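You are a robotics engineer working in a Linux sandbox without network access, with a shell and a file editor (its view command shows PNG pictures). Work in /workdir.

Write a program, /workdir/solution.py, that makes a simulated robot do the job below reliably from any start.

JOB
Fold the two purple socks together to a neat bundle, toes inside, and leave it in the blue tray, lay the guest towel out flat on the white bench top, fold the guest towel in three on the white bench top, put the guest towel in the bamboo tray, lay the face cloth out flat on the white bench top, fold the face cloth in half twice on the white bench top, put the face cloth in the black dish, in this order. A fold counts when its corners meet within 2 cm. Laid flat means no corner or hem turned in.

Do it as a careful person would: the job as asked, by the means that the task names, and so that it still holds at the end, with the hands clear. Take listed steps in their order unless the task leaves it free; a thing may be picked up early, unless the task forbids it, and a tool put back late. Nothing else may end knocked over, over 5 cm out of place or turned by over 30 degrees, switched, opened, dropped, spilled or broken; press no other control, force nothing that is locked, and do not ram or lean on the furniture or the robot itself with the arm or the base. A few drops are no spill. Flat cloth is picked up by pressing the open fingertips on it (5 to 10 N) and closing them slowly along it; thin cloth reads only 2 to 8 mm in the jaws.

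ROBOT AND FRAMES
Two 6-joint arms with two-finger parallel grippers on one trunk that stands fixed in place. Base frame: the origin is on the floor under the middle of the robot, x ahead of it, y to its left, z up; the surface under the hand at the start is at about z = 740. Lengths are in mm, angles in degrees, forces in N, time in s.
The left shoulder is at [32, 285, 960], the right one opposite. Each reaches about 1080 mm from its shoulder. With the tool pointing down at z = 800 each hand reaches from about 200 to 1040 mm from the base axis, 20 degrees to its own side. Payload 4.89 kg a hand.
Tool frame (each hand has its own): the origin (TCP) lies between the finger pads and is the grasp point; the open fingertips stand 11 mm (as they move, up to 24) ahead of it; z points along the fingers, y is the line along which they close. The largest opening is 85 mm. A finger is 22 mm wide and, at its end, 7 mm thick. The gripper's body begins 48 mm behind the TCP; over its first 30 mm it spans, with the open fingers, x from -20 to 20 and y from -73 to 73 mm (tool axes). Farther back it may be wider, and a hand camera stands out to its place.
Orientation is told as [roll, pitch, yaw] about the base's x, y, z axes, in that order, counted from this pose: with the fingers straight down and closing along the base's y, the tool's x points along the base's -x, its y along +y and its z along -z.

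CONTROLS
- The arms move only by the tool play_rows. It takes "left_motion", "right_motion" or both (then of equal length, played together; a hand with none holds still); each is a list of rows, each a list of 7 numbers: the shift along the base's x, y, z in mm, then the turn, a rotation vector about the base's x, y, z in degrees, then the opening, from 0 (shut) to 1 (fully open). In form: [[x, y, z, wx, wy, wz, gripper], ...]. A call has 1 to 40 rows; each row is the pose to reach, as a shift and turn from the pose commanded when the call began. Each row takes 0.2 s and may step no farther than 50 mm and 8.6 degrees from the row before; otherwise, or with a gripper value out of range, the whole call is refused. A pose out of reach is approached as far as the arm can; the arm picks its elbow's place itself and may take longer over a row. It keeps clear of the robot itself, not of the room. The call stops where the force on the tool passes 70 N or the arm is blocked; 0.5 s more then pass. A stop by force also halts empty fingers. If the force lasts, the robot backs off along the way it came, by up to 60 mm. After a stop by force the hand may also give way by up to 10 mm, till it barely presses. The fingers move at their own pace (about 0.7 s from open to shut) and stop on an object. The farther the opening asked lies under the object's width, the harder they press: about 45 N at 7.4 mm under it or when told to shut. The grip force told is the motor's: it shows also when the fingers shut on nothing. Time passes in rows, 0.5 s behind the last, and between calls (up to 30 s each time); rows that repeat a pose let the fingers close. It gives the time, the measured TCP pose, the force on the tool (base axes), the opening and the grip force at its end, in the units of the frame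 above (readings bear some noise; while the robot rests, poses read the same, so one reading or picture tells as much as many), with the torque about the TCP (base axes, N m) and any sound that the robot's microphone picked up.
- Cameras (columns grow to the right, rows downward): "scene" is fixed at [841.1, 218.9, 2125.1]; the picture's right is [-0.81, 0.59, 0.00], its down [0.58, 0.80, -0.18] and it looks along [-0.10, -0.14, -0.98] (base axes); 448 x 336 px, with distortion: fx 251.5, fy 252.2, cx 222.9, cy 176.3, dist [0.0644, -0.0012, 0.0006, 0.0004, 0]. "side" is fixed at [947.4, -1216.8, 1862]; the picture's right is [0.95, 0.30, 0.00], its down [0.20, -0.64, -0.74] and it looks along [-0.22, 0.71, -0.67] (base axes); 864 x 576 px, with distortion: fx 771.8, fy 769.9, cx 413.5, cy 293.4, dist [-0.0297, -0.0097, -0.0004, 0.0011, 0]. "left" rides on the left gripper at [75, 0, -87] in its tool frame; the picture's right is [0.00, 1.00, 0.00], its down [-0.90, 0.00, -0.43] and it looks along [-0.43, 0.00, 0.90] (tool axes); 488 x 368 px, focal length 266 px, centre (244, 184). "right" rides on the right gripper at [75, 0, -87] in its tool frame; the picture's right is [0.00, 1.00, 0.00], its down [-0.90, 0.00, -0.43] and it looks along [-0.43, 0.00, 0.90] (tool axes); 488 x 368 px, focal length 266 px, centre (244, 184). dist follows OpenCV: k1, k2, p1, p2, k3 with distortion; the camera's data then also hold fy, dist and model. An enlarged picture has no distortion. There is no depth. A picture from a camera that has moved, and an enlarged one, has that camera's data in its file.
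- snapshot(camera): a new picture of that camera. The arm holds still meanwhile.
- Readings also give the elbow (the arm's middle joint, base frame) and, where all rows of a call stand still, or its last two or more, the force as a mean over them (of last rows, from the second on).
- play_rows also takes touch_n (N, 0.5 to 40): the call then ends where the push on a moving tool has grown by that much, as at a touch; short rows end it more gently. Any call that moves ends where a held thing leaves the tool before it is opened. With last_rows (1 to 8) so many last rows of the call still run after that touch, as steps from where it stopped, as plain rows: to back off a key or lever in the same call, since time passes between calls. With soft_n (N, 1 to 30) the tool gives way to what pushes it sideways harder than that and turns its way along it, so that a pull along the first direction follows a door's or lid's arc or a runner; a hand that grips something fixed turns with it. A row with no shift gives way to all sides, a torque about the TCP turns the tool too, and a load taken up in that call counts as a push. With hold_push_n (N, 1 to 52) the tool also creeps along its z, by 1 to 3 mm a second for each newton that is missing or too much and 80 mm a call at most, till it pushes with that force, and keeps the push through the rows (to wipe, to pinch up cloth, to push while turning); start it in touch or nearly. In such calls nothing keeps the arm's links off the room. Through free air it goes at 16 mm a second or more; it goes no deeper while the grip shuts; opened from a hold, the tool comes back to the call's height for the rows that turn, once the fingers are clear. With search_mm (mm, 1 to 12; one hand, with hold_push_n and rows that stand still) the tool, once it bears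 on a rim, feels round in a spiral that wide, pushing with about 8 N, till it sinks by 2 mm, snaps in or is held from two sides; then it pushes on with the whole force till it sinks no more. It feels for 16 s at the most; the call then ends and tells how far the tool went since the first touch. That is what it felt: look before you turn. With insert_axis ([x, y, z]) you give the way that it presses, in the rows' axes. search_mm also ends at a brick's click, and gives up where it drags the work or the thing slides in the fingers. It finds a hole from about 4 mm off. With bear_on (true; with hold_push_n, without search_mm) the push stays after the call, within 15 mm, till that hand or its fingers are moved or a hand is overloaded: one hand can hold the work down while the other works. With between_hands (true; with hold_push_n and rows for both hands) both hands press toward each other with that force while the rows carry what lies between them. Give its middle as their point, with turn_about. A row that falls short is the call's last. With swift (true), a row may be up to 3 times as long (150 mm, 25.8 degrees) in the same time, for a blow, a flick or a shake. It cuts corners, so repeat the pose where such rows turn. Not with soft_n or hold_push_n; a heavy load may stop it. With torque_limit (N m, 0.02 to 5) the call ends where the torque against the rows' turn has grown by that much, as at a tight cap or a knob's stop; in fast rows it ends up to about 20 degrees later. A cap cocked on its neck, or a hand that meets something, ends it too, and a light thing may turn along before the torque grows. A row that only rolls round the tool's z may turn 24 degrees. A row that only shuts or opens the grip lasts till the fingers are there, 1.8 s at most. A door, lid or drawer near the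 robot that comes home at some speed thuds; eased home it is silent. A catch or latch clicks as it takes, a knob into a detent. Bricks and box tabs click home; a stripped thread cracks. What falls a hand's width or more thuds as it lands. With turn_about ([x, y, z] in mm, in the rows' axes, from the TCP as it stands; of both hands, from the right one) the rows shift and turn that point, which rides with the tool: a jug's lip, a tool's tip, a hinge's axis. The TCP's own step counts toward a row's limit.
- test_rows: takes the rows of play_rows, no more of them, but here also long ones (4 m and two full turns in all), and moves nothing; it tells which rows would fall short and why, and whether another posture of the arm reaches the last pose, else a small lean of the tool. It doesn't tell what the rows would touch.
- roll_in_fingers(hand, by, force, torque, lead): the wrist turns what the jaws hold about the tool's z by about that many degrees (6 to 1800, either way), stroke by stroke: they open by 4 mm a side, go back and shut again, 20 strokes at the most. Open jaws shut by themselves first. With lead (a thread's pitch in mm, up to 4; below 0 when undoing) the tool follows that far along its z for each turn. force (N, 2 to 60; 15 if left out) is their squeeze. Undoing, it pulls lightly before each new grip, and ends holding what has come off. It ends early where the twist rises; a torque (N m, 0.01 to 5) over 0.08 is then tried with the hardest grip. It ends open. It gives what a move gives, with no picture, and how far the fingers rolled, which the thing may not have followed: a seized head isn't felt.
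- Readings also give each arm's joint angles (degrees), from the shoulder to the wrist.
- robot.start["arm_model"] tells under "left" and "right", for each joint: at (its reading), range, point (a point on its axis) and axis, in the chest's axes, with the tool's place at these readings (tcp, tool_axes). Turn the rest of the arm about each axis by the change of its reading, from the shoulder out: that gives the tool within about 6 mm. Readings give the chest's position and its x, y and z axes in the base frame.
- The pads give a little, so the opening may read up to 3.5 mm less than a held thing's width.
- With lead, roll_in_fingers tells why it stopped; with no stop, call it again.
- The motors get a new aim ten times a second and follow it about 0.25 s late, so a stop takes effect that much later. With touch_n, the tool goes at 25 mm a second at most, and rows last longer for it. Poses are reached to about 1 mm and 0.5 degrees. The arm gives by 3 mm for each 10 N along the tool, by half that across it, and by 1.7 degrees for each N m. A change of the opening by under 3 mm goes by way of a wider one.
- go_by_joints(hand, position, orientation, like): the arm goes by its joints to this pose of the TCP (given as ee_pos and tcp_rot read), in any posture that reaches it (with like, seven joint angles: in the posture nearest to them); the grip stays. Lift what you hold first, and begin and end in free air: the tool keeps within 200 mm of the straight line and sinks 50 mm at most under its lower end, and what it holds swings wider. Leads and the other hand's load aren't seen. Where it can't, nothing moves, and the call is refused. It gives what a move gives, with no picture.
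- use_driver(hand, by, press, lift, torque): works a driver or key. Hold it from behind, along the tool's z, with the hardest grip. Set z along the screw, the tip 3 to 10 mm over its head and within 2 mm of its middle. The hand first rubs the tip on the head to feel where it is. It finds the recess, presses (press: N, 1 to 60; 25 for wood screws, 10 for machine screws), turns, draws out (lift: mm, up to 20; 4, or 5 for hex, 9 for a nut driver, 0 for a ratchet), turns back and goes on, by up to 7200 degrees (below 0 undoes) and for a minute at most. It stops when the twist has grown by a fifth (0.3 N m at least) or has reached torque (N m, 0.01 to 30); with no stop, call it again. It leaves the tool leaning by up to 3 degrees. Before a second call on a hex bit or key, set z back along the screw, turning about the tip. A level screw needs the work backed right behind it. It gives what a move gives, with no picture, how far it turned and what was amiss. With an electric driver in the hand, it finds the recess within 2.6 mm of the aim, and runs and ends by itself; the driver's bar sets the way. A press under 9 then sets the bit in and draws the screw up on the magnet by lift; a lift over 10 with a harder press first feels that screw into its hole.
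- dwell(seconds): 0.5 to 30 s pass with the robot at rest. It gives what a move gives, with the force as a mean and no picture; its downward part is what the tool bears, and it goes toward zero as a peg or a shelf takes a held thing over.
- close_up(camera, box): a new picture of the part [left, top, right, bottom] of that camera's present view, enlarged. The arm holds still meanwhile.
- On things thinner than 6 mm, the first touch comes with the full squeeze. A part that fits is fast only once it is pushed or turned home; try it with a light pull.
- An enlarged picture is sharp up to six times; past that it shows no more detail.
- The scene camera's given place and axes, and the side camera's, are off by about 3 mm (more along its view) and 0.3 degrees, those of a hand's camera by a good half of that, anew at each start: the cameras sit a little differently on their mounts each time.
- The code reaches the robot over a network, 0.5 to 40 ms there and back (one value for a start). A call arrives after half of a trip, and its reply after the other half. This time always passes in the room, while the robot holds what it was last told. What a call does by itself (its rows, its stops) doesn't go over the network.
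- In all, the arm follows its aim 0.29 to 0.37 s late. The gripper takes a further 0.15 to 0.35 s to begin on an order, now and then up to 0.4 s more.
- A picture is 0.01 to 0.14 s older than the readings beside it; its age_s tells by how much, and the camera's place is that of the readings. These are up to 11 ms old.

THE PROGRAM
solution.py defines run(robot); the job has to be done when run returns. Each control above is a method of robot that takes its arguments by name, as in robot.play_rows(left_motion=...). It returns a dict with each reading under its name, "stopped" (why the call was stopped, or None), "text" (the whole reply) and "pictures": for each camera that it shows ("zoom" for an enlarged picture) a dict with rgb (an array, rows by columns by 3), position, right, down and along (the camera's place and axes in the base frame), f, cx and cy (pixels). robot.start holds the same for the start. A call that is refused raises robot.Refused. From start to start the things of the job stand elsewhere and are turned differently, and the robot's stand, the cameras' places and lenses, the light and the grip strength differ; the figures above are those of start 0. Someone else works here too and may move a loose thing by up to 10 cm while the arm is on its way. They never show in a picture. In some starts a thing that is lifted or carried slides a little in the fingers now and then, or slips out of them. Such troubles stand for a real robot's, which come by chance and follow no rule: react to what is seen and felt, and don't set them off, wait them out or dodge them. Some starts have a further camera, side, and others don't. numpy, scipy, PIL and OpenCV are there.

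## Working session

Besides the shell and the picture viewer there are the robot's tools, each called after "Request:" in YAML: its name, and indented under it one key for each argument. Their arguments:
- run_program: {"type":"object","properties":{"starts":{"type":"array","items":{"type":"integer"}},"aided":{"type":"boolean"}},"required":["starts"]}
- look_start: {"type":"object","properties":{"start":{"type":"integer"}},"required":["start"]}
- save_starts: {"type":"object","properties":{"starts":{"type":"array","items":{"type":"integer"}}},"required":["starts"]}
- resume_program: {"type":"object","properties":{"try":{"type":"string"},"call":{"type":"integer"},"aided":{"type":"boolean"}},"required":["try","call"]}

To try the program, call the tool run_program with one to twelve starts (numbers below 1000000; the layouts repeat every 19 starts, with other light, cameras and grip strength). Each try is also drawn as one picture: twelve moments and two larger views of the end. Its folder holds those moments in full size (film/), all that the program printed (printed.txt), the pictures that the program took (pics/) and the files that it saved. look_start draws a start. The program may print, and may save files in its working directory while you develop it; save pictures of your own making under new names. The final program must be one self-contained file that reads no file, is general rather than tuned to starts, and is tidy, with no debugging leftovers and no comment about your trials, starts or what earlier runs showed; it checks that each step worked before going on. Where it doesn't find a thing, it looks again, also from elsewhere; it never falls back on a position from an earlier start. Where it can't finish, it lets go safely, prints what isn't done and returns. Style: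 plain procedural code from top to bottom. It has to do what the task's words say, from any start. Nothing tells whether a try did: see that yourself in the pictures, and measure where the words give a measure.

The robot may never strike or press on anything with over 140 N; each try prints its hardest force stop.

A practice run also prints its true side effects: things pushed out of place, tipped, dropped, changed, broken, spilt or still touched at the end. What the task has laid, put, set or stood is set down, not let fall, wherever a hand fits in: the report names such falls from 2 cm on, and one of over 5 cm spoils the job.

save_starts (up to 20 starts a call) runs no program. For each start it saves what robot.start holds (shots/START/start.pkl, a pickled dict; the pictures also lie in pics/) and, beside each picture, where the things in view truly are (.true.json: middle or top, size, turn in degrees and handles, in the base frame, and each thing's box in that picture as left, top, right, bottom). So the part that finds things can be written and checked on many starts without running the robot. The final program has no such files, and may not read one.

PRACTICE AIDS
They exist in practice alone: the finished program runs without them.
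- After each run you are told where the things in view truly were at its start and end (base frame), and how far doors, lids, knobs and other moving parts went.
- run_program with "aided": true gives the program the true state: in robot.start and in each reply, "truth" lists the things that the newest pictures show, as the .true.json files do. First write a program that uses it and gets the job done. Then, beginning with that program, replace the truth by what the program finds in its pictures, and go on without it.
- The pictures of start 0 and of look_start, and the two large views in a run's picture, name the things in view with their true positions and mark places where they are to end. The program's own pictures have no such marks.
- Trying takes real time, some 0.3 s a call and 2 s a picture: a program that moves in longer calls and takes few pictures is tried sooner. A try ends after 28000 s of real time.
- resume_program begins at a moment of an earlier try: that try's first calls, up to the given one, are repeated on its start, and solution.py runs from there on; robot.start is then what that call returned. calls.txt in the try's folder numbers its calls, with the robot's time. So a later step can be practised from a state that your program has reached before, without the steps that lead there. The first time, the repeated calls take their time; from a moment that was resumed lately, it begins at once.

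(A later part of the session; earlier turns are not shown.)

```bash
cd /workdir && for n in 668 714 715 1013 1061 1117; do sed -n ${n}p solution.py; done; cat mock.py | head -60
```

```text
            play({hand: [tip_at(hand, tip[:2], height, yaw, here(hand)[4:6]), tip_at(hand, xy, height, yaw), tip_at(hand, xy, 40, yaw)]}, 40)
        arc = (0.08, 0.35 * rise + 10), (0.3, 0.85 * rise + 8), (0.5, rise + 8), (0.75, 0.8 * rise + 10), (0.93, 0.3 * rise + under + 8), (1, under + 5)
        ways[hand] += [tip_at(hand, start + (end - start) * part, height, grip['yaw'] + turn * part, -outward * back * part) for part, height in arc]
    return {hand: tip_at(hand, vec(x, S['middle'][1] + SIDE[hand] * span / 2), height, yaw * SIDE[hand], (-back, -15 * SIDE[hand]), 0, stretch)
    way = [(front - 35, length + 40, 0), (front - 35, length - 50, 0), (front + 60, length - 100, 0), (end - 110, 55, 10), (end - 25, 18, 20), (end, 6, 20)]
    carry({first: [tip_at(first, start + unit(far - start) * 50, 90, grips[first]['yaw']), tip_at(first, aside, 90, yaw, (0, -20 * side))]}, 30)
"""dry run: ideal arms, rendered flat shapes; checks code, reach and clearance"""
import sys,os,numpy as np,cv2,pickle,kin
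from scipy.spatial.transform import Rotation as Rot
class Refused(Exception):pass
class Mock:
    Refused=Refused
    def __init__(s,start,scene):
        s.start=pickle.load(open(f'/workdir/shots/{start}/start.pkl','rb'));s.scene=scene;s.t=0;s.bad={};s.calls=0
        s.p={h:np.array(s.start[h+'_ee_pos'],float) for h in('left','right')};s.R={h:kin.R0.copy() for h in s.p};s.o={h:1. for h in s.p}
        s.q={h:kin.ik(h,s.p[h],s.R[h])[0] for h in s.p};s.f={h:0 for h in s.p}
    def reply(s,stopped=None,pics={}):
        r={'time_s':s.t,'stopped':stopped,'text':'','pictures':pics};s.calls+=1
        for h in s.p:
            q=s.q[h]
            r.update({h+'_ee_pos':s.p[h].tolist(),h+'_tcp_rot':Rot.from_matrix(s.R[h]@kin.R0).as_euler('xyz',degrees=True).tolist(),h+'_wrist_force':[0,0,s.f[h]],h+'_width':max(4,s.o[h]*85),h+'_grasp_force':40,h+'_joint angles':[q[0],q[1],0,q[2],q[3],q[4],q[5]]})
        return r
    def note(s,k,v):
        import traceback
        w='>'.join(f.name for f in traceback.extract_stack() if f.filename=='sol' and f.name not in('play','carry','run','carry_apart'))
        s.bad[(w,k)]=min(v,s.bad.get((w,k),1e9))
    def play_rows(s,left_motion=None,right_motion=None,touch_n=None,**o):
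        M={h:np.array(m) for h,m in(('left',left_motion),('right',right_motion)) if m};n=len(next(iter(M.values())));assert n<=40
        p0=dict(s.p);R0=dict(s.R);k=3 if o.get('swift') else 1
        for h in M:s.f[h]=0
        for i in range(n):
            for h,m in M.items():
                p=p0[h]+m[i,:3];R=Rot.from_rotvec(m[i,3:6],degrees=True).as_matrix()@R0[h]
                assert np.linalg.norm(p-s.p[h])<=50*k and np.degrees(Rot.from_matrix(R@s.R[h].T).magnitude())<=8.6*k,'step'
                s.p[h],s.R[h],s.o[h]=p,R,m[i,6];s.q[h],e=kin.ik(h,p,R,s.q[h],1)
                if e>2:s.note(h+' reach',-round(e))
                for c,a,b in kin.clear(h,s.q[h]):
                    if c<12 and not(a=='grip' and b in('basket','trays')):s.note(f'{h} {a} {b}',c)
            A,B=kin.body('left',s.q['left']),kin.body('right',s.q['right'])
            c,a,b=min((round(np.linalg.norm(u[0]-v[0])-u[1]-v[1]),a,b) for a,u in A.items() for b,v in B.items())
            if c<25:s.note(f'arms {a} {b}',c)
            s.t+=.2
            if touch_n and any(m[-1,2]<-3 and (s.p[h]+s.R[h][:,2]*22)[2]<746+s.o[h]*40*abs(s.R[h][2,1])+9*abs(s.R[h][2,0]) or (m[-1,2]<-3 and i==n-1) for h,m in M.items()):
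                for h in M:s.f[h]=2.5
                s.t+=.5;return s.reply('touch as much as')
        s.t+=.5;return s.reply()
    def dwell(s,seconds):s.t+=seconds;return s.reply()
    def pic(s,camera,box=(0,0,488,368)):
        h=camera if camera in s.p else 'left';R=s.R[h];z=488/(box[2]-box[0])
        c={'position':s.p[h]+R@[75,0,-87],'right':R[:,1],'down':R@[-.903,0,-.43],'along':R@[-.43,0,.903],'f':266*z,'cx':(244-box[0])*z,'cy':(184-box[1])*z}
        im=np.full((368,488,3),(40,25,20),np.uint8)
        import traceback
        where=[f.name for f in traceback.extract_stack() if f.filename=='sol']
        for poly,zz,col in s.scene(where):
            d=np.c_[poly,np.full(len(poly),740+zz)]-c['position'];dep=np.maximum(d@c['along'],30)
            uv=np.c_[c['cx']+c['f']*(d@c['right'])/dep,c['cy']+c['f']*(d@c['down'])/dep]-.5
            cv2.fillPoly(im,[np.int32(uv*16)],col,cv2.LINE_AA,4)
        return dict(c,rgb=im)
    def snapshot(s,camera):return s.reply(pics={camera:s.pic(camera)})
    def close_up(s,camera,box):return s.reply(pics={'zoom':s.pic(camera,box if camera in s.p else (0,0,488,368))})
def rect(x,y,a,b,t=0):
    u=np.array([np.cos(np.radians(t)),np.sin(np.radians(t))]);return np.array([x,y])+np.array([(-a,-b),(a,-b),(a,b),(-a,b)])/2@np.array([u,[-u[1],u[0]]])
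COL={'sock':(120,60,150),'towel':(40,130,120),'cloth':(200,155,50)}
BASE=[(rect(583+178+355*i,-562+149+297*j,356,298),0,(200,200,200)) for i in range(2) for j in range(4)]+[(rect(800,-370,335,300,3),65,(110,85,65)),(rect(708,313,180,180),22,(40,40,42)),(rect(716,530,170,170,3),32,(60,110,190)),(rect(940,435,210,340,-2),26,(170,128,70))]
def dry(start,scene,pre=None):
    os.makedirs('/tmp/dry',exist_ok=True);os.chdir('/tmp/dry');os.system('rm -f *')
```

```bash
cd /workdir && ls && wc -l src/*.py solution.py && cat final.py
```

```text
an1.py
an2.py
an3.py
an4.py
an5.py
an6.py
an7.py
build.py
d3.py
d4.py
d5.py
d6.py
ed.py
final.py
kin.py
lab.py
lg.sh
m1.py
m2.py
m3.py
m4.py
m5.py
m6.py
mock.py
mont.py
pics
runs
shots
sm.sh
solution.py
src
src_v1
src_v2
src_v3
src_v4
src_v5
src_v6
start0
t.py
t_survey.py
tools.py
tri.py
v
vs.py
   222 src/core.py
    51 src/core0.py
    45 src/dev.py
    75 src/e1.py
    24 src/e2.py
    33 src/e3.py
    40 src/e4.py
    55 src/e5.py
   249 src/flat.py
    87 src/folds.py
   162 src/grip.py
     5 src/head.py
    46 src/main.py
   346 src/see.py
   216 src/socks.py
     1 src/v5.py
     7 src/var.py
     5 src/var0.py
  1291 solution.py
  2960 total
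import re
t=''.join(open(f'/workdir/src/{n}.py').read() for n in 'head core see grip socks flat folds main'.split())
t=''.join(l for l in t.splitlines(True) if not l.rstrip().endswith('#D'))
t=re.sub(r", tag='\w+'",'',t);t=t.replace(', tag=tag','').replace(', tag)',')')
t=re.sub(r", '(tip|apex|tray|fold1|fold2)'\)",')',t)
t=re.sub(r'\n{3,}','\n\n\n',t).rstrip('\n')+'\n'
assert 'tag' not in t and 'log(' not in t.replace('np.log(','')
compile(t,'s','exec');open('/workdir/solution.py','w').write(t)
```

```bash
cd /workdir && sed -n 1,420p solution.py
```

```text
"""Bundle the socks, then lay out and fold the guest towel and the face cloth, and put each in its tray.

The hand cameras' pictures are turned into maps of the bench top, in which things are told by their colour.
Every step is checked by the fingers' opening or in a new picture, and is repeated if it has not worked.
"""
import cv2
import numpy as np
from scipy.ndimage import gaussian_filter1d, maximum_filter1d
from scipy.spatial.transform import Rotation

HANDS = ('left', 'right')
SIDE = {'left': 1, 'right': -1}
OTHER = {'left': 'right', 'right': 'left'}
MOST_LEAN = 44
TIME_LIMIT = 3000
DOWN = np.diag([-1.0, 1.0, -1.0])
MAP_X, MAP_Y, MAP_SHAPE = 450, -650, (800, 1350)
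# Hue range, least saturation and least brightness, after white balance on the bench top.
COLOURS = {'sock': (255, 325, 0.17, 0.09), 'towel': (150, 200, 0.2, 0.09), 'cloth': (37.5, 60, 0.35, 0.09),
           'blue tray': (203, 235, 0.35, 0.09), 'bamboo tray': (24, 37, 0.5, 0.3), 'basket': (12, 37, 0.22, 0.26)}
SIZES = {'towel': (280, 420), 'cloth': (270, 270)}
# Outer size (along x, along y) and height of the rim.
BOXES = {'basket': (335, 300, 65), 'blue tray': (170, 170, 32), 'bamboo tray': (210, 340, 26), 'black dish': (180, 180, 22)}
TRAYS = {'sock': 'blue tray', 'towel': 'bamboo tray', 'cloth': 'black dish'}
CONTENTS = {'basket': ('towel', 'cloth'), 'blue tray': ('sock',), 'bamboo tray': ('towel',), 'black dish': ('cloth',)}
BENCH = ((590, -620), (1200, -620), (1200, 640), (590, 640))
# A flat sock: the toe at the lower x, the heel at the higher y.
SOCK = np.array([(-191, -65), (-184, -71), (-136, -80), (-30, -19), (22, -19), (159, -80), (193, -10), (30, 72),
                 (-5, 80), (-40, 73), (-180, -7), (-194, -56)], float)
TOE, HEEL, CUFF, FOOT, LEG = (-186, -63), (-5, 41), (176, -45), (-0.868, -0.497), (0.905, -0.425)
S = {}


class Retry(Exception):
    """A step did not work: let go, look again and repeat it."""


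def check(good, trouble):
    if not good:
        raise Retry(trouble)


def time_left():
    return S['reply']['time_s'] < TIME_LIMIT


# ---------------------------------------------------------------- geometry

def vec(*a):
    return np.hstack(a).astype(float)


def unit(v):
    v = np.asarray(v, float)
    return v / max(np.linalg.norm(v), 1e-9)


def norm(v):
    return float(np.linalg.norm(v))


def heading(v):
    return float(np.degrees(np.arctan2(v[1], v[0])))


def toward(angle):
    return np.array([np.cos(np.radians(angle)), np.sin(np.radians(angle))])


def wrap(angle, period=360):
    return (angle + period / 2) % period - period / 2


def perp(v):
    return np.array([-v[1], v[0]])


# ---------------------------------------------------------------- arms
# A pose is [x, y, z, yaw, lean x, lean y, opening in mm]. The lean is the way
# the fingers point off the vertical, in degrees.

def axes(pose):
    lean = Rotation.from_rotvec([pose[5], -pose[4], 0], degrees=True)
    return (lean * Rotation.from_euler('z', pose[3], degrees=True)).as_matrix() @ DOWN


def keep(reply):
    S['reply'] = reply
    return reply


def here(hand):
    reply = S['reply']
    turn = Rotation.from_euler('xyz', reply[hand + '_tcp_rot'], degrees=True)
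    z = turn.apply([0, 0, -1])
    lean = unit(z[:2]) * np.degrees(np.arccos(np.clip(-z[2], -1, 1)))
    yaw = heading((Rotation.from_rotvec([-lean[1], lean[0], 0], degrees=True) * turn).apply([1, 0, 0]))
    joints = reply[hand + '_joint angles']
    near = SIDE[hand] * (joints[6] - joints[0])
    return vec(reply[hand + '_ee_pos'], near + wrap(yaw - near), lean, S['opening'][hand])


def arm_plane(hand, pose):
    """Heading of the arm's plane, and how far the arm is stretched, at a pose."""
    z = axes(pose)[:, 2]
    wrist = pose[:3] - 242 * z - S['shoulder'][hand]
    angle = heading(wrist) + SIDE[hand] * np.degrees(np.arcsin(134 / max(norm(wrist[:2]), 140)))
    across = vec(perp(toward(angle)), 0)
    wrist = wrist - across * (wrist @ across) - 100 * unit(np.cross(z, across))
    return angle, norm(wrist)


def in_reach(hand, pose, stretch=795):
    """The pose, leaning outward as much as the arm needs to get there; failing that, drawn in."""
    pose = np.array(pose, float)
    outward = unit(pose[:2] - S['shoulder'][hand][:2])
    for _ in range(300):
        if arm_plane(hand, pose)[1] <= stretch:
            break
        if norm(pose[4:6]) < MOST_LEAN:
            pose[4:6] += outward
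        else:
            pose[:2] -= outward
    return pose


def raised(pose, by):
    return pose + vec(0, 0, by, 0, 0, 0, 0)


def play(ways, step=48, **options):
    """Move through waypoints; ways maps each hand to an equally long list of poses."""
    base = {h: here(h) for h in ways}
    last, rows = dict(base), []
    for i in range(len(next(iter(ways.values())))):
        goal = {h: np.array(ways[h][i], float) for h in ways}
        stride = step[i] if isinstance(step, (list, tuple)) else step
        turn = 23 if options.get('swift') else 8
        count = max(int(np.ceil(max(norm(goal[h][:3] - last[h][:3]) / stride,
                                    norm(goal[h][3:6] - last[h][3:6]) / turn, 1))) for h in ways)
        for k in range(1, count + 1):
            rows.append({h: last[h] + (goal[h] - last[h]) * k / count for h in ways})
        last = goal
    while rows:
        motion, part = {h + '_motion': [] for h in ways}, []
        for row in rows[:40]:
            turns = {h: Rotation.from_matrix(axes(row[h]) @ axes(base[h]).T).as_rotvec(degrees=True) for h in ways}
            if part and max(map(norm, turns.values())) > 150:
                break
            part.append(row)
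            for h in ways:
                opening = np.clip(row[h][6] / 85, 0, 1)
                motion[h + '_motion'].append(vec(row[h][:3] - base[h][:3], turns[h], opening).tolist())
        reply = keep(S['robot'].play_rows(**motion, **options))
        base, rows = part[-1], rows[len(part):]
        for h in ways:
            S['opening'][h] = base[h][6]
        if reply['stopped']:
            return False
    return True


def force(hand):
    reply = S['reply']
    return np.array(reply.get(hand + '_mean force', reply[hand + '_wrist_force']), float)


def width(hand):
    return S['reply'][hand + '_width']


def holds(hand):
    return S['opening'][hand] == 0 and width(hand) > 1.2


def carry(ways, step=44):
    """Move, and make sure that the shut hands still hold their cloth."""
    done = play({hand: [in_reach(hand, pose, 803) for pose in way] for hand, way in ways.items()}, step)
    check(done and all(holds(hand) for hand in HANDS if S['opening'][hand] == 0), 'the cloth slipped or the arm was stopped')


def tip_length(opening):
    return 24 - 57 * (1 - np.sqrt(1 - (opening / 114 - 0.087) ** 2))


def tip_offset(pose):
    """From the TCP to the middle between the fingertips, at the height of their lowest edge."""
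    frame = axes(pose)
    offset = frame[:, 2] * tip_length(pose[6])
    offset[2] -= 9 * abs(frame[2, 0]) + (pose[6] / 2 + 5) * abs(frame[2, 1])
    return offset


def tip_pose(xy, z, yaw, lean, opening):
    pose = vec(xy, z, yaw, lean, opening)
    pose[:3] -= tip_offset(pose)
    return pose


def tip_at(hand, xy, height, yaw, lean=(0, 0), opening=0, stretch=800):
    """The pose with the fingertips this high over the bench, leaning outward if the arm needs it."""
    lean, outward = vec(lean), unit(vec(xy) - S['shoulder'][hand][:2])
    pose = tip_pose(xy, S['top'] + height, yaw, lean, opening)
    while arm_plane(hand, pose)[1] > stretch and norm(lean) < MOST_LEAN:
        lean = lean + outward
        pose = tip_pose(xy, S['top'] + height, yaw, lean, opening)
    return pose


def tip_of(hand):
    pose = here(hand)
    return pose[:3] + tip_offset(pose)


def begin(robot):
    S['robot'] = robot
    keep(robot.start)
    S['opening'] = {h: 0.0 if robot.start[h + '_grasp_force'] > 10 else robot.start[h + '_width'] for h in HANDS}
    S['shoulder'] = {h: vec(60, 420 * SIDE[h], 960) for h in HANDS}
    S['top'] = 740.0
    S['white'], S['tried'], S['hem passes'] = {}, [], 0


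# ---------------------------------------------------------------- pictures

def project(picture, points):
    d = np.asarray(points, float) - picture['position']
    depth = np.maximum(d @ picture['along'], 1e-3)
    x, y = np.clip(d @ picture['right'] / depth, -9, 9), np.clip(d @ picture['down'] / depth, -9, 9)
    return np.stack([picture['cx'] + picture['f'] * x, picture['cy'] + picture['f'] * y], -1) - 0.5


def balance(picture, hand):
    """Scale a picture's colours so that the bench top is white."""
    rgb = picture['rgb'].astype(np.float32)
    if hand not in S['white']:
        pixels = rgb.reshape(-1, 3)
        grey = pixels.min(1)
        S['white'][hand] = np.median(pixels[grey >= np.percentile(grey, 88)], 0)
    picture['image'] = rgb / S['white'][hand]
    return picture


def photo(hand, low=None, high=None):
    """A picture of the hand's camera: the whole view, or enlarged to the box between two points."""
    if low is None:
        reply = S['robot'].snapshot(camera=hand)
        picture = reply['pictures'][hand]
    else:
        pose = here(hand)
        frame = axes(pose)
        camera = {'position': pose[:3] + frame @ [75, 0, -87], 'right': frame[:, 1], 'down': frame @ [-0.903, 0, -0.43],
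                  'along': frame @ [-0.43, 0, 0.903], 'f': 266, 'cx': 244, 'cy': 184}
        uv = project(camera, [[x, y, z] for x in (low[0], high[0]) for y in (low[1], high[1]) for z in (low[2], high[2])])
        full = np.array([488, 368])
        size = full * np.clip(np.max(np.ptp(uv, axis=0) / full), 0.2, 1)
        corner = np.clip((uv.min(0) + uv.max(0) - size) / 2, 0, full - size)
        reply = S['robot'].close_up(camera=hand, box=[int(v) for v in (*corner, *(corner + size))])
        picture = reply['pictures']['zoom']
    return balance(dict(picture), hand)


def top_view(picture, height=2):
    """The picture as a map of a level plane: one pixel a mm, rows along x, columns along y."""
    plane = np.array([[0, 1, MAP_X], [1, 0, MAP_Y], [0, 0, S['top'] + height]], float)
    plane[:, 2] -= picture['position']
    lens = np.array([[picture['f'], 0, picture['cx'] - 0.5], [0, picture['f'], picture['cy'] - 0.5], [0, 0, 1]])
    warp = lens @ np.array([picture['right'], picture['down'], picture['along']]) @ plane
    view = cv2.warpPerspective(picture['image'], warp, MAP_SHAPE[::-1], flags=cv2.INTER_LINEAR | cv2.WARP_INVERSE_MAP)
    rows, columns = np.ogrid[:MAP_SHAPE[0], :MAP_SHAPE[1]]
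    view[warp[2, 0] * columns + warp[2, 1] * rows + warp[2, 2] <= 0] = 0
    return view


def colour_mask(image, kind, least=None):
    hsv = cv2.cvtColor(cv2.GaussianBlur(image, (0, 0), 0.8), cv2.COLOR_RGB2HSV)
    hue, saturation, value = np.moveaxis(hsv, -1, 0)
    if kind == 'black dish':
        return (value > 0.01) & (value < 0.36) & (saturation < 0.3)
    low, high, pale, dark = COLOURS[kind]
    return (hue > low) & (hue < high) & (saturation > (least or pale)) & (value > dark)


def disc(radius):
    return cv2.getStructuringElement(cv2.MORPH_ELLIPSE, (2 * radius + 1,) * 2)


def blobs(mask, least=300):
    """The connected parts of a mask, without specks and holes, largest first."""
    mask = cv2.morphologyEx(mask.astype(np.uint8), cv2.MORPH_CLOSE, disc(1))
    mask = cv2.morphologyEx(mask, cv2.MORPH_OPEN, disc(1))
    contours = cv2.findContours(mask, cv2.RETR_EXTERNAL, cv2.CHAIN_APPROX_NONE)[0]
    contours = sorted((c for c in contours if cv2.contourArea(c) >= least), key=cv2.contourArea, reverse=True)
    return [cv2.drawContours(np.zeros_like(mask), [c], 0, 1, -1).astype(bool) for c in contours]


def points_of(mask):
    return np.argwhere(mask) + vec(MAP_X, MAP_Y)


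def cells(points):
    index = np.clip(np.round(np.asarray(points) - [MAP_X, MAP_Y]).astype(int), 0, np.array(MAP_SHAPE) - 1)
    return index[..., 0], index[..., 1]


def outline(mask):
    """The mask's border as points 1 mm apart, running anticlockwise."""
    contour = max(cv2.findContours(mask.astype(np.uint8), cv2.RETR_EXTERNAL, cv2.CHAIN_APPROX_NONE)[0], key=len)
    line = gaussian_filter1d(contour[:, 0, ::-1] + vec(MAP_X, MAP_Y), 1.5, axis=0, mode='wrap')
    if np.sum(line[:, 0] * np.roll(line[:, 1], -1) - line[:, 1] * np.roll(line[:, 0], -1)) < 0:
        line = line[::-1]
    line = np.vstack([line, line[:1]])
    run = vec(0, np.cumsum(np.linalg.norm(np.diff(line, axis=0), axis=1)))
    return np.stack([np.interp(np.arange(int(run[-1])), run, line[:, k]) for k in (0, 1)], 1)


def turning(line, span=20):
    """By how many degrees the outline turns outward at each point."""
    before, after = line - np.roll(line, span, 0), np.roll(line, -span, 0) - line
    return wrap(np.degrees(np.arctan2(after[:, 1], after[:, 0]) - np.arctan2(before[:, 1], before[:, 0])))


def inward_at(line, index, span=28):
    chord = line[(index + span) % len(line)] - line[index - span]
    return unit(perp(chord))


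def sharpest_near(line, index, reach=12):
    near = np.arange(index - reach, index + reach + 1) % len(line)
    return int(near[np.argmax(turning(line, 10)[near])])


def corners_of(mask):
    """The outline's corners, each with its flaw: next to 0 for a sharp right angle between straight hems."""
    line = outline(mask)
    turn = turning(line)
    found = []
    for peak in np.nonzero((turn > 35) & (turn == maximum_filter1d(turn, 41, mode='wrap')))[0]:
        index = sharpest_near(line, peak, 6)
        sides, crooked = [], 0
        for way in (1, -1):
            points = line[(index + way * np.arange(7, 50)) % len(line)]
            middle = points.mean(0)
            along = np.linalg.svd(points - middle)[2][0]
            along *= np.sign(along @ (points[-1] - points[0]))
            crooked = max(crooked, np.std((points - middle) @ perp(along)))
            sides.append((middle, along))
        (a, u), (b, v) = sides
        meet = a + u * ((b - a) @ perp(v)) / (u @ perp(v) or 1e-9)
        blunt = np.linalg.norm(line - meet, axis=1).min()
        angle = np.degrees(np.arccos(np.clip(u @ v, -1, 1)))
        flaw = abs(angle - 90) / 12 + max(0, crooked - 0.4) + min(max(0, blunt - 2.5) / 2, 5)
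        found.append({'at': meet if blunt < 5 else line[index], 'inward': inward_at(line, index), 'angle': angle, 'flaw': flaw,
                      'index': index})
    return found


def in_order(points):
    """Four corners as [[near left, near right], [far left, far right]]."""
    points = sorted(points, key=lambda p: -p[1])
    return np.array([sorted(side, key=lambda p: p[0]) for side in (points[:2], points[2:])]).swapaxes(0, 1)


def box_of(mask):
    """The corners of the smallest rectangle round a mask."""
    return in_order(cv2.boxPoints(cv2.minAreaRect(np.float32(outline(mask)))).astype(float))


def size_of(box):
    """A box's size along x and along y."""
    return vec(norm(np.mean(box[1] - box[0], 0)), norm(np.mean(box[:, 0] - box[:, 1], 0)))


def spans_of(mask):
    """A mask's length along x by its right and left side, and along y by its near and far side."""
    box = box_of(mask)
    along = unit(box[1, 0] - box[0, 0])
    local = (points_of(mask) - box[0, 1]) @ np.array([along, perp(along)]).T
    return np.array([[np.ptp(local[np.abs(local[:, 1 - k] - at) < 6, k]) + 1 for at in (24, size_of(box)[1 - k] - 24)] for k in (0, 1)])


def stray_edges(view, mask, kind):
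    """How much sharp edge shows well inside a folded cloth, apart from the towel's first hem and the face cloth's pinch mark."""
    margin, spared, spared_by = {'towel': (18, 140, 18), 'cloth': (14, 72, 30)}[kind]
    shade, box = np.log(np.maximum(view[..., 1], 0.02)), box_of(mask)
    ridge = np.abs(cv2.GaussianBlur(shade, (0, 0), 0.8) - cv2.GaussianBlur(shade, (0, 0), 2))
    inner = cv2.erode(mask.astype(np.uint8), disc(margin)) > 0
    edges = points_of(inner & (ridge > max(0.05, 7 * np.median(ridge[inner]))))
    return np.sum(np.abs((edges - box[0, 0]) @ unit(box[1, 0] - box[0, 0]) - spared) > spared_by)


def placed(shape, fit):
    """Points given in a thing's own axes, as they lie on the bench."""
    along = toward(fit['turn'])
    return fit['middle'] + np.asarray(shape, float) @ np.array([along, fit['mirror'] * perp(along)])


def filled(polygon):
    corners = np.int32((np.asarray(polygon) - [MAP_X, MAP_Y])[:, ::-1] * 16)
    return cv2.fillPoly(np.zeros(MAP_SHAPE, np.uint8), [corners], 1, shift=4).astype(bool)


def rectangle(size):
    return np.array([(-1, -1), (1, -1), (1, 1), (-1, 1)]) * np.array(size[:2]) / 2


def fit_shape(mask, shape, turns, mirrors=(1,)):
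    """Where a shape covers a mask best, and the share of it that is covered."""
    radius = 4 * int(np.linalg.norm(shape, axis=1).max() / 4 + 5)
    field = np.pad(mask.astype(np.float32), radius + 8)

    def best(part, scale, turns, mirror):
        results = []
        for turn in turns:
            corners = (placed(shape, {'middle': radius, 'turn': turn, 'mirror': mirror}) / scale)[:, ::-1]
            stamp = cv2.fillPoly(np.zeros((2 * radius // scale + 1,) * 2, np.uint8), [np.int32(corners * 16)], 1, shift=4)
            stamp = np.float32(2.0 * stamp - cv2.dilate(stamp, disc(12 // scale)))
            _, score, _, where = cv2.minMaxLoc(cv2.matchTemplate(part, stamp, cv2.TM_CCORR))
            results.append((score, where[1] * scale, where[0] * scale, turn, mirror))
        return max(results)
```

```bash
cd /workdir && sed -n 420,860p solution.py
```

```text
        return max(results)

    coarse = cv2.blur(field, (4, 4))[::4, ::4]
    rough = sorted((best(coarse, 4, part, mirror) for mirror in mirrors for part in np.array_split(turns, len(mirrors))), reverse=True)
    fine = []
    for _, row, column, turn, mirror in rough[:len(mirrors)]:
        row, column = max(row - 8, 0), max(column - 8, 0)
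        part = field[row:row + 2 * radius + 17, column:column + 2 * radius + 17]
        score, down, right, turn, mirror = best(part, 1, turn + np.arange(-3, 3.1, 0.75), mirror)
        fine.append((score, row + down - 8, column + right - 8, turn, mirror))
    _, row, column, turn, mirror = max(fine)
    fit = {'middle': vec(row + MAP_X, column + MAP_Y), 'turn': float(turn), 'mirror': mirror}
    fit['share'] = float(np.mean(mask[filled(placed(shape, fit))] > 0))
    return fit


def rim_of(name, margin=0):
    return placed(rectangle(vec(BOXES[name][:2]) + 2 * margin), S[name])


def free_bench():
    """The part of the bench top between the basket and the trays."""
    low, high = S['gap']
    return filled([(S['front'], low), (1200, low), (1200, high), (S['front'], high)])


def rim_gap(points, name):
    """How far points lie outside the rim of a tray or the basket."""
    along = toward(S[name]['turn'])
    local = (points - S[name]['middle']) @ np.array([along, perp(along)]).T
    return np.max(np.abs(local) - vec(BOXES[name][:2]) / 2, axis=-1)


def on_free_bench(xy, margin):
    return xy[0] > S['front'] + 4 and all(rim_gap(xy, name) > margin for name in BOXES)


def hand_for(xy):
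    return 'left' if xy[1] > S['middle'][1] else 'right'


# ---------------------------------------------------------------- looking

def rest_pose(hand):
    return vec(660, 330, S['top'] + 240, 0, 0, 10, 85) if hand == 'left' else vec(660, -390, S['top'] + 240, 0, 0, 0, 85)


def drawn_in(hand, pose):
    """The pose, moved toward the robot as far as the arm and the cabinet need it."""
    while pose[0] > 850 or pose[0] > 600 and arm_plane(hand, pose)[1] > 795:
        pose[0] -= 5
    return in_reach(hand, pose)


def look_pose(hand, xy, height=420):
    """A pose from which the hand's camera sees the bench round a point, most of it along x."""
    side = SIDE[hand]
    return drawn_in(hand, vec(xy[0], xy[1] + side * (0.27 * (height + 87) - 70), S['top'] + height, -90 * side, 0, 0, 85))


def survey_pose(hand, x=745, y=330):
    """A pose from which the left hand's camera sees the trays, the right one's the basket."""
    pose = vec(x, y, S['top'] + 420, 0, 0, 15, 85) if hand == 'left' else vec(x - 45, -y, S['top'] + 420, 0, 0, 0, 85)
    return in_reach(hand, pose)


def go_alone(hand, pose):
    check(play({hand: [pose], OTHER[hand]: [rest_pose(OTHER[hand])]}), 'the arm was stopped')


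def see(hand, xy, radius, height=2):
    picture = photo(hand, vec(xy - radius, S['top']), vec(xy + radius, S['top'] + 20))
    return top_view(picture, height)


def mask_of(view, kind):
    """What shows of a thing on the free bench, or None."""
    parts = [part for part in blobs(colour_mask(view, kind), 1500) if np.sum(part & free_bench()) > 1000]
    return np.any(parts, 0) if parts else None


def look(kind, hand='left'):
    """Look down on the free bench; the mask of the thing there, or None."""
    go_alone(hand, look_pose(hand, S['middle']))
    S['view'] = top_view(photo(hand))
    mask = mask_of(S['view'], kind)
    if mask is None:
        return None
    points = points_of(mask)
    return mask_of(see(hand, (points.min(0) + points.max(0)) / 2, np.ptp(points, axis=0) / 2 + 25), kind)


def look_over(kind, xy, radius, level):
    """Look from straight above a point at a thing that stands about this high; its mask."""
    height = np.clip(2.4 * max(radius), 260, 400)
    go_alone('left', drawn_in('left', vec(xy[0], np.clip(xy[1] - 44, -200, 450), S['top'] + height, -90, 0, 18, 85)))
    S['view'] = see('left', xy, radius, level)
    parts = blobs(colour_mask(S['view'], kind), 1500)
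    check(parts, 'cannot find the ' + kind)
    return parts[0]


def strayed(mask):
    """Whether a good part of a thing lies off the free bench."""
    return np.mean(free_bench()[mask]) < 0.7


def search(kind):
    """Look for a thing in the basket, on the trays and last on the free bench; its mask."""
    for hand, pose, anywhere in (('right', look_pose('right', S['basket']['middle'], 380), False), ('left', survey_pose('left'), False),
                                 ('left', look_pose('left', S['middle']), True)):
        go_alone(hand, pose)
        S['view'] = top_view(photo(hand), 25)
        for part in blobs(colour_mask(S['view'], kind) & filled(BENCH), 4000):
            if anywhere or strayed(part):
                return part
    raise Retry('cannot find the ' + kind)


def survey(hands=HANDS):
    """Find the basket, the trays and the free part of the bench between them."""
    for x, y in ((745, 330), (790, 260), (700, 390)):
        play({hand: [survey_pose(hand, x, y) if hand in hands else rest_pose(hand)] for hand in HANDS})
        missing = []
        for hand in hands:
            picture = photo(hand)
            for name, size in BOXES.items():
                if (name == 'basket') != (hand == 'right'):
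                    continue
                view = top_view(picture, size[2])
                mask = np.any([colour_mask(view, kind) for kind in (name, *CONTENTS[name])], 0) & filled(BENCH)
                fit = fit_shape(np.any(blobs(mask) + [mask], 0), rectangle(size), np.arange(-24, 25, 4))
                if fit['share'] > 0.7:
                    S[name] = fit
                else:
                    missing.append(name)
            if hand == 'right' and 'front' not in S:
                bright = np.percentile(top_view(picture, 0)[60:220, 440:700].min(2), 70, axis=1)
                S['front'] = MAP_X + 60 + float(np.argmax(gaussian_filter1d(bright, 2, order=1)))
        if not missing:
            break
    check(all(name in S for name in BOXES), 'cannot find the ' + ' or the '.join(missing))
    S['gap'] = rim_of('basket')[:, 1].max(), min(rim_of(name)[:, 1].min() for name in TRAYS.values())
    S['middle'] = vec(S['front'] + 177, np.mean(S['gap']))


# ---------------------------------------------------------------- gripping cloth

def nearest_yaw(inward, near):
    """The yaw next to a given one at which the jaws close along a direction."""
    return near + wrap(heading(inward) + 90 - near, 180)


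def edge_grip(edge, inward, near, layers=1, opening=36):
    """A pinch at an edge or corner: the inner finger holds the cloth down, the outer one dips and scoops it up."""
    return {'at': edge + inward * (opening / 2 - 2), 'inward': inward, 'yaw': nearest_yaw(inward, near), 'opening': opening,
            'bite': opening - 4, 'height': 3 * layers, 'tilt': 180 / opening * layers ** 0.5, 'lean': np.zeros(2)}


def top_grip(xy, inward, near, opening):
    """A pinch from above, into a heap or bundle. Next to the wall the hand leans, so that the arm stays off it."""
    lean = vec(0, 24 * (xy[1] > 400))
    inward = vec(1, 0) if lean.any() else inward
    return {'at': xy, 'inward': inward, 'yaw': nearest_yaw(inward, -90 if lean.any() else near), 'opening': opening,
            'height': 60, 'tilt': 0, 'lean': lean}


def grip_pose(hand, grip, height):
    """The pose for a pinch; where the arm has to lean, it keeps both fingertips level if it can."""
    outward = unit(grip['at'] - S['shoulder'][hand][:2])
    across = perp(grip['inward'])
    way = across * np.sign(across @ outward) if abs(across @ outward) > 0.4 else outward
    for angle in range(50):
        lean = way * angle + grip['inward'] * grip['tilt'] + grip['lean']
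        pose = tip_pose(grip['at'], S['top'] + height, grip['yaw'], lean, grip['opening'])
        if arm_plane(hand, raised(pose, -5))[1] < 808:
            break
    return pose


def has_room(hand, grip):
    """Whether a pinch is within reach, on the bench, and keeps the fingers and their links off every rim."""
    if not on_free_bench(grip['at'], 0) or norm(grip['at'] - S['shoulder'][hand][:2]) > 1005:
        return False
    pose, back = grip_pose(hand, grip, 0), np.arange(0, 121, 4)
    half_x, half_y = np.interp(back, (36, 60, 90, 115), (12, 20, 22, 42)), np.interp(back, (36, 47, 60), (9, 25, 32)) + pose[6] / 2
    hull = np.vstack([np.stack([x * half_x, y * half_y, tip_length(pose[6]) - back], 1) for x in (-1, 0, 1) for y in (-1, 0, 1)])
    hull = pose[:3] + hull @ axes(pose).T
    return all(np.all(rim_gap(hull[hull[:, 2] < S['top'] + size[2] + 3, :2], name) > 4) for name, size in BOXES.items())


def corner_grip(hand, corner, near=None):
    """A pinch at a corner, turned as far as it takes to clear the rims; None if there is no room for one."""
    near = -60 * SIDE[hand] if near is None else SIDE[hand] * np.clip(SIDE[hand] * near, -105, 55)
    grips = (edge_grip(corner['at'], toward(heading(corner['inward']) + turn), near) for turn in (0, 18, -18, 35, -35))
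    return next((grip for grip in grips if has_room(hand, grip)), None)


def touch(hand, depth, push=3):
    """Lower the hand till it bears on something."""
    return not play({hand: [raised(here(hand), -depth)]}, step=6, touch_n=push)


def pinch(grips, press=2.3, push=3):
    """Press the open fingertips on the cloth and close them slowly along it."""
    poses = {hand: grip_pose(hand, grip, grip['height'] + 7) for hand, grip in grips.items()}
    ways = {hand: [rest_pose(hand)] * 2 for hand in HANDS if S['opening'][hand] > 0}
    ways.update({hand: [in_reach(hand, raised(pose, 90), 803), pose] for hand, pose in poses.items()})
    check(play(ways), 'the arm was stopped')
    ways = {}
    for hand, grip in grips.items():
        check(touch(hand, grip['height'] + 15, push), 'the fingers felt nothing')
        now, tip = here(hand), tip_of(hand)
        grip['felt'] = tip[2] + 0.3 * force(hand)[2] - S['top']
        check(grip['felt'] < grip['height'] + 14, 'the hand came down on something else')
        z = tip[2] - press + 0.3 * (force(hand)[2] - 2)
        ways[hand] = []
        for k, part in enumerate((0, 0.25, 0.5, 0.75, 1, 1, 1)):
            shift = grip['opening'] * min(part, 0.88) / 2 if grip['tilt'] else 0
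            ways[hand].append(tip_pose(tip[:2] + grip['inward'] * shift, z + 0.01 * k + shift * abs(axes(now)[2, 1]),
                                       now[3], now[4:6], grip['opening'] * (1 - part)))
    play(ways)
    if any(S['reply'][hand + '_grasp_force'] < 18 for hand in grips):
        keep(S['robot'].dwell(seconds=0.6))
    if not all(holds(hand) and width(hand) < 26 for hand in grips):
        outward = {hand: -grip['inward'] * 20 * bool(grip['tilt']) for hand, grip in grips.items()}
        let_go(outward, max(grip['opening'] for grip in grips.values()))
        raise Retry('the fingers did not get the cloth')


def let_go(outward, opening=28, rise=1):
    """Open the hands and draw them off over the ends that they held, which lays those out."""
    ways = {}
    for hand, way in outward.items():
        now, tip = here(hand), tip_of(hand)
        opened = tip_pose(tip[:2], tip[2] + max(0, 0.3 * force(hand)[2]) + 1, now[3], now[4:6], opening)
        away = in_reach(hand, opened + vec(way, rise, 0, 0, 0, 0), 808)
        ways[hand] = [opened, raised(opened, 0.1), raised(opened, 0.2), away, in_reach(hand, raised(away, 70), 803)]
    play(ways, step=[48, 48, 48, 16, 40])


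def put_down():
    """Lower whatever the hands still hold onto the free bench, let go, and lift them clear."""
    for hand in sorted(HANDS, key=holds):
        if holds(hand):
            tip, yaw = tip_of(hand), here(hand)[3]
            xy = np.clip(tip[:2], [S['front'] + 130, S['gap'][0] + 130], [860, S['gap'][1] - 130])
            height = max(tip[2] - S['top'], 100)
            play({hand: [tip_at(hand, tip[:2], height, yaw, here(hand)[4:6]), tip_at(hand, xy, height, yaw), tip_at(hand, xy, 40, yaw)]}, 40)
            let_go({hand: np.zeros(2)}, 60)
        pose = here(hand)
        pose[2], pose[6] = max(pose[2], S['top'] + 180), 85
        play({hand: [in_reach(hand, pose), rest_pose(hand)]})


def times_tried(points, within=25):
    return sum(np.linalg.norm(points - tried, axis=-1) < within for tried in S['tried'][-4:])


def take_heap(kind, mask, hand=None):
    """Pinch a crumpled thing near its edge, clear of the rims and of the other cloth; the hand that holds it."""
    others = np.any([colour_mask(S['view'], other, 0.45) for other in SIZES if other != kind], 0)
    rims = np.any([filled(rim_of(name)) ^ filled(rim_of(name, -3)) for name in BOXES], 0)
    depth, free, wall = (cv2.distanceTransform(part.astype(np.uint8), cv2.DIST_L2, 5) for part in (mask, ~others, ~rims))
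    score = np.minimum(depth, 22) - 0.3 * np.maximum(0, depth - 26) - 0.5 * np.maximum(0, 55 - free) - 0.5 * np.maximum(0, 75 - wall)
    score -= 12 * cv2.GaussianBlur(mask.astype(np.float32), (0, 0), 40)
    points = points_of(mask)
    xy = points[np.argmax(score[mask] - 15 * times_tried(points) - 0.1 * np.maximum(0, points[:, 0] - 950))]
    S['tried'].append(xy)
    hand = hand or hand_for(xy)
    grip = top_grip(xy, perp(unit(points.mean(0) - xy + 0.01)), -20 * SIDE[hand], 36)
    go_alone(hand, grip_pose(hand, grip, 150))
    pinch({hand: grip}, 1.5, 2)
    return hand


def lift(hand, height):
    """A pose above the hand's place, drawn in from the wall and the cabinet."""
    return tip_at(hand, np.minimum(tip_of(hand)[:2], [840, 380]), height, here(hand)[3])


def fold(grips, targets, under, pull=0, release=28, back=22):
    """Pinch edges and lay them over; targets maps each hand to where its edge ends and the way it then points."""
    pinch(grips)
    ways = {}
    for hand, grip in grips.items():
        edge, outward = targets[hand]
        start, end = tip_of(hand)[:2], edge - outward * grip['bite']
        turn = wrap(heading(outward) - heading(grip['inward']))
        ways[hand] = [tip_at(hand, start, grip['felt'] + 6, grip['yaw'])]
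        if pull:
            start = start - grip['inward'] * pull
            ways[hand].append(tip_at(hand, start, grip['felt'] + 12, grip['yaw']))
        rise = 0.4 * norm(end - start) + grip['height']
        arc = (0.08, 0.35 * rise + 10), (0.3, 0.85 * rise + 8), (0.5, rise + 8), (0.75, 0.8 * rise + 10), (0.93, 0.3 * rise + under + 8), (1, under + 5)
        ways[hand] += [tip_at(hand, start + (end - start) * part, height, grip['yaw'] + turn * part, -outward * back * part) for part, height in arc]
    carry(ways, 26)
    let_go({hand: targets[hand][1] * 38 for hand in grips}, release)


def share_in(mask, name, margin=0):
    """The share of a mask that lies within a tray's rim."""
    return float(np.mean(filled(rim_of(name, margin))[mask]))


# ---------------------------------------------------------------- the socks

def find_sock(mask, other=None):
    if other:
        mask = mask * np.where(filled(placed(SOCK, other)), 0.3, 1)
    return fit_shape(mask, SOCK, np.arange(0, 360, 4), (1, -1))


def beyond(sock):
    """How far each place of the map is from a flat sock."""
    return cv2.distanceTransform((~filled(placed(SOCK, sock))).astype(np.uint8), cv2.DIST_L2, 5)


def way_of(fit, direction):
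    return placed(direction, fit) - fit['middle']


def reach_of(mask, origin, direction):
    """How far a mask goes on from a point in one direction."""
    points = points_of(mask) - origin
    run = points[np.abs(points @ perp(direction)) < 16] @ direction
    return np.percentile(run, 99) if len(run) else 0


def end_grip(mask, end, direction):
    """A pinch at the toes or the cuffs, turned as far as it takes to clear the rims, and that turn."""
    centre = end - direction * 38
    for turn in (0, 15, -15, 30, -30, 45, -45, 60, -60):
        outward = toward(heading(direction) + turn)
        edge = centre + outward * reach_of(mask, centre, outward)
        grip = dict(edge_grip(edge, -outward, turn - 25 * SIDE[hand_for(end)], 2), edge=edge)
        if has_room(hand_for(end), grip):
            return grip, abs(turn)
    return None, 180


def sock_grips(sock):
    """Pinches at the inner edge of both ends of a flat sock."""
    ends = sorted((((-150, -77), (0, 1)), ((157, -78), unit([0.3, 1]))), key=lambda end: -placed(end[0], sock)[1])
    return {hand: dict(edge_grip(placed(end, sock), way_of(sock, way), -90 * SIDE[hand]), end=end, way=way)
            for hand, (end, way) in zip(HANDS, ends)}


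def effort(upper, lower):
    """How awkward it is to lift one sock and to fold the other: next to 0 if the hands stand upright and clear of the rims."""
    lifting = max(norm(grip_pose(hand, grip, 0)[4:6] - grip['inward'] * grip['tilt']) + 30 * (not has_room(hand, grip))
                  for hand, grip in sock_grips(upper).items())
    flat = beyond(lower) < 8
    cramped = sum(end_grip(flat, placed(end, lower), way_of(lower, way))[1] for end, way in ((TOE, FOOT), (CUFF, LEG)))
    return max(lifting, 2) + cramped / 8 + max(0, placed(HEEL, lower)[0] - 920) / 6 - upper['middle'][0] / 1000


def stack_socks(upper, lower):
    """Lift one sock by its ends, stand its heel on the other one's and tip it over."""
    grips = sock_grips(upper)
    pinch(grips)
    across, back = way_of(lower, [0, 1]), way_of(upper, [0, 1])
    flipped = upper['mirror'] != lower['mirror']
    ways = {}
    for hand, grip in grips.items():
        inward = way_of(lower, grip['way'])
        yaw = grip['yaw'] + wrap(heading(-inward if flipped else inward) - heading(grip['inward']))
        depth = 158 - grip['bite']
        heel = placed(grip['end'], lower) + inward * (grip['bite'] - 2) + across * (depth + 12 * flipped)
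        first = tip_of(hand)[:2]
        ways[hand] = [tip_at(hand, first + back * 0.5 * depth, 0.8 * depth, grip['yaw']),
                      tip_at(hand, first + back * 0.6 * depth, depth + 45, grip['yaw']),
                      tip_at(hand, heel + across * 10, depth + 45, yaw)]
        ways[hand] += [tip_at(hand, heel - across * depth * np.sin(angle), 8 + depth * np.cos(angle) - 14 * np.sin(2 * angle), yaw)
                       for angle in np.radians([0, 15, 35, 60, 88])]
    try:
        carry(ways, [36, 36, 36, 16, 16, 24, 24, 24])
    except Retry:
        holding = [hand for hand in HANDS if holds(hand)]
        check(len(holding) == 1, 'the sock slipped or the arms were stopped')
        return trail_sock(holding[0], lower)
    let_go({hand: -across * 38 for hand in HANDS}, 34)


def trail_sock(hand, lower):
    """Let a sock hang from the hand and lay it along the other one, ending on the hand's own side."""
    far, near = sorted(placed([TOE, CUFF], lower), key=lambda end: SIDE[hand] * end[1])
    heel, yaw, lean = placed((-5, 65), lower), nearest_yaw(near - far, -25 * SIDE[hand]), vec(0, -15 * SIDE[hand])
    path = [(far + (heel - far) * part, height, lean) for part, height in ((0.05, 400), (0.05, 401), (0.25, 335), (1, 185))]
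    path.append((near + unit(heel - near) * 25, 14, 0 * lean))
    way = [lift(hand, 400)] + [tip_at(hand, xy, height, yaw, tilt) for xy, height, tilt in path]
    carry({hand: way, OTHER[hand]: [rest_pose(OTHER[hand])] * len(way)}, [44, 24, 20, 14, 20, 20])
    let_go({hand: unit(near - heel) * 20}, 34, 20)


def take_sock(part):
    """Pinch a sock that does not lie flat at one of its ends, else at a fold; the hand that holds it."""
    points = points_of(part)
    for hand in sorted(HANDS, key=lambda hand: times_tried(points[np.argmax(SIDE[hand] * points[:, 1])], 60)):
        run = SIDE[hand] * points[:, 1]
        end, back = (points[run > run.max() - by].mean(0) for by in (8, 70))
        grip = corner_grip(hand, {'at': end, 'inward': unit(back - end)})
        if grip:
            S['tried'].append(end)
            pinch({hand: dict(grip, height=10)})
            return hand
    return take_heap('sock', part)


def pair_socks():
    """Get one sock onto the other; their mask and how they lie."""
    for _ in range(8):
        mask = look('sock')
        check(mask is not None, 'the socks are not on the bench')
        first = find_sock(mask)
        second = find_sock(mask, first)
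        outside = beyond(first)
        check(first['share'] > 0.85, 'neither sock lies flat')
        if outside[mask].max() < 70 and np.sum(mask & (outside > 6)) < 9000:
            return mask, first
        if second['share'] > 0.85 and np.mean(outside[filled(placed(SOCK, second))] > 0) > 0.85:
            stack_socks(*min((first, second), (second, first), key=lambda socks: effort(*socks)))
        else:
            trail_sock(take_sock((blobs(mask & (outside > 6), 1500) or [mask])[0]), first)
    raise Retry('the socks do not lie on each other')


def pull_socks(mask, way):
    """Draw the socks a little along the bench by their leading end."""
    middle = points_of(mask).mean(0)
    end = middle + way * reach_of(mask, middle, way)
    hand, grip = hand_for(end), end_grip(mask, end, way)[0]
    check(grip, 'the socks lie against a rim')
    pinch({hand: grip})
    start = tip_of(hand)[:2]
    carry({hand: [tip_at(hand, start + way * by, grip['felt'] + 7, grip['yaw']) for by in (0, 45)]}, 16)
    let_go({hand: way * 38 * on_free_bench(start + way * 83, 50)}, 34)


def fold_socks_at(mask, pair, limb, length, under, most_turn):
    """Fold the feet or the legs over toward the other end, this far from the heel; the mask after that."""
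```

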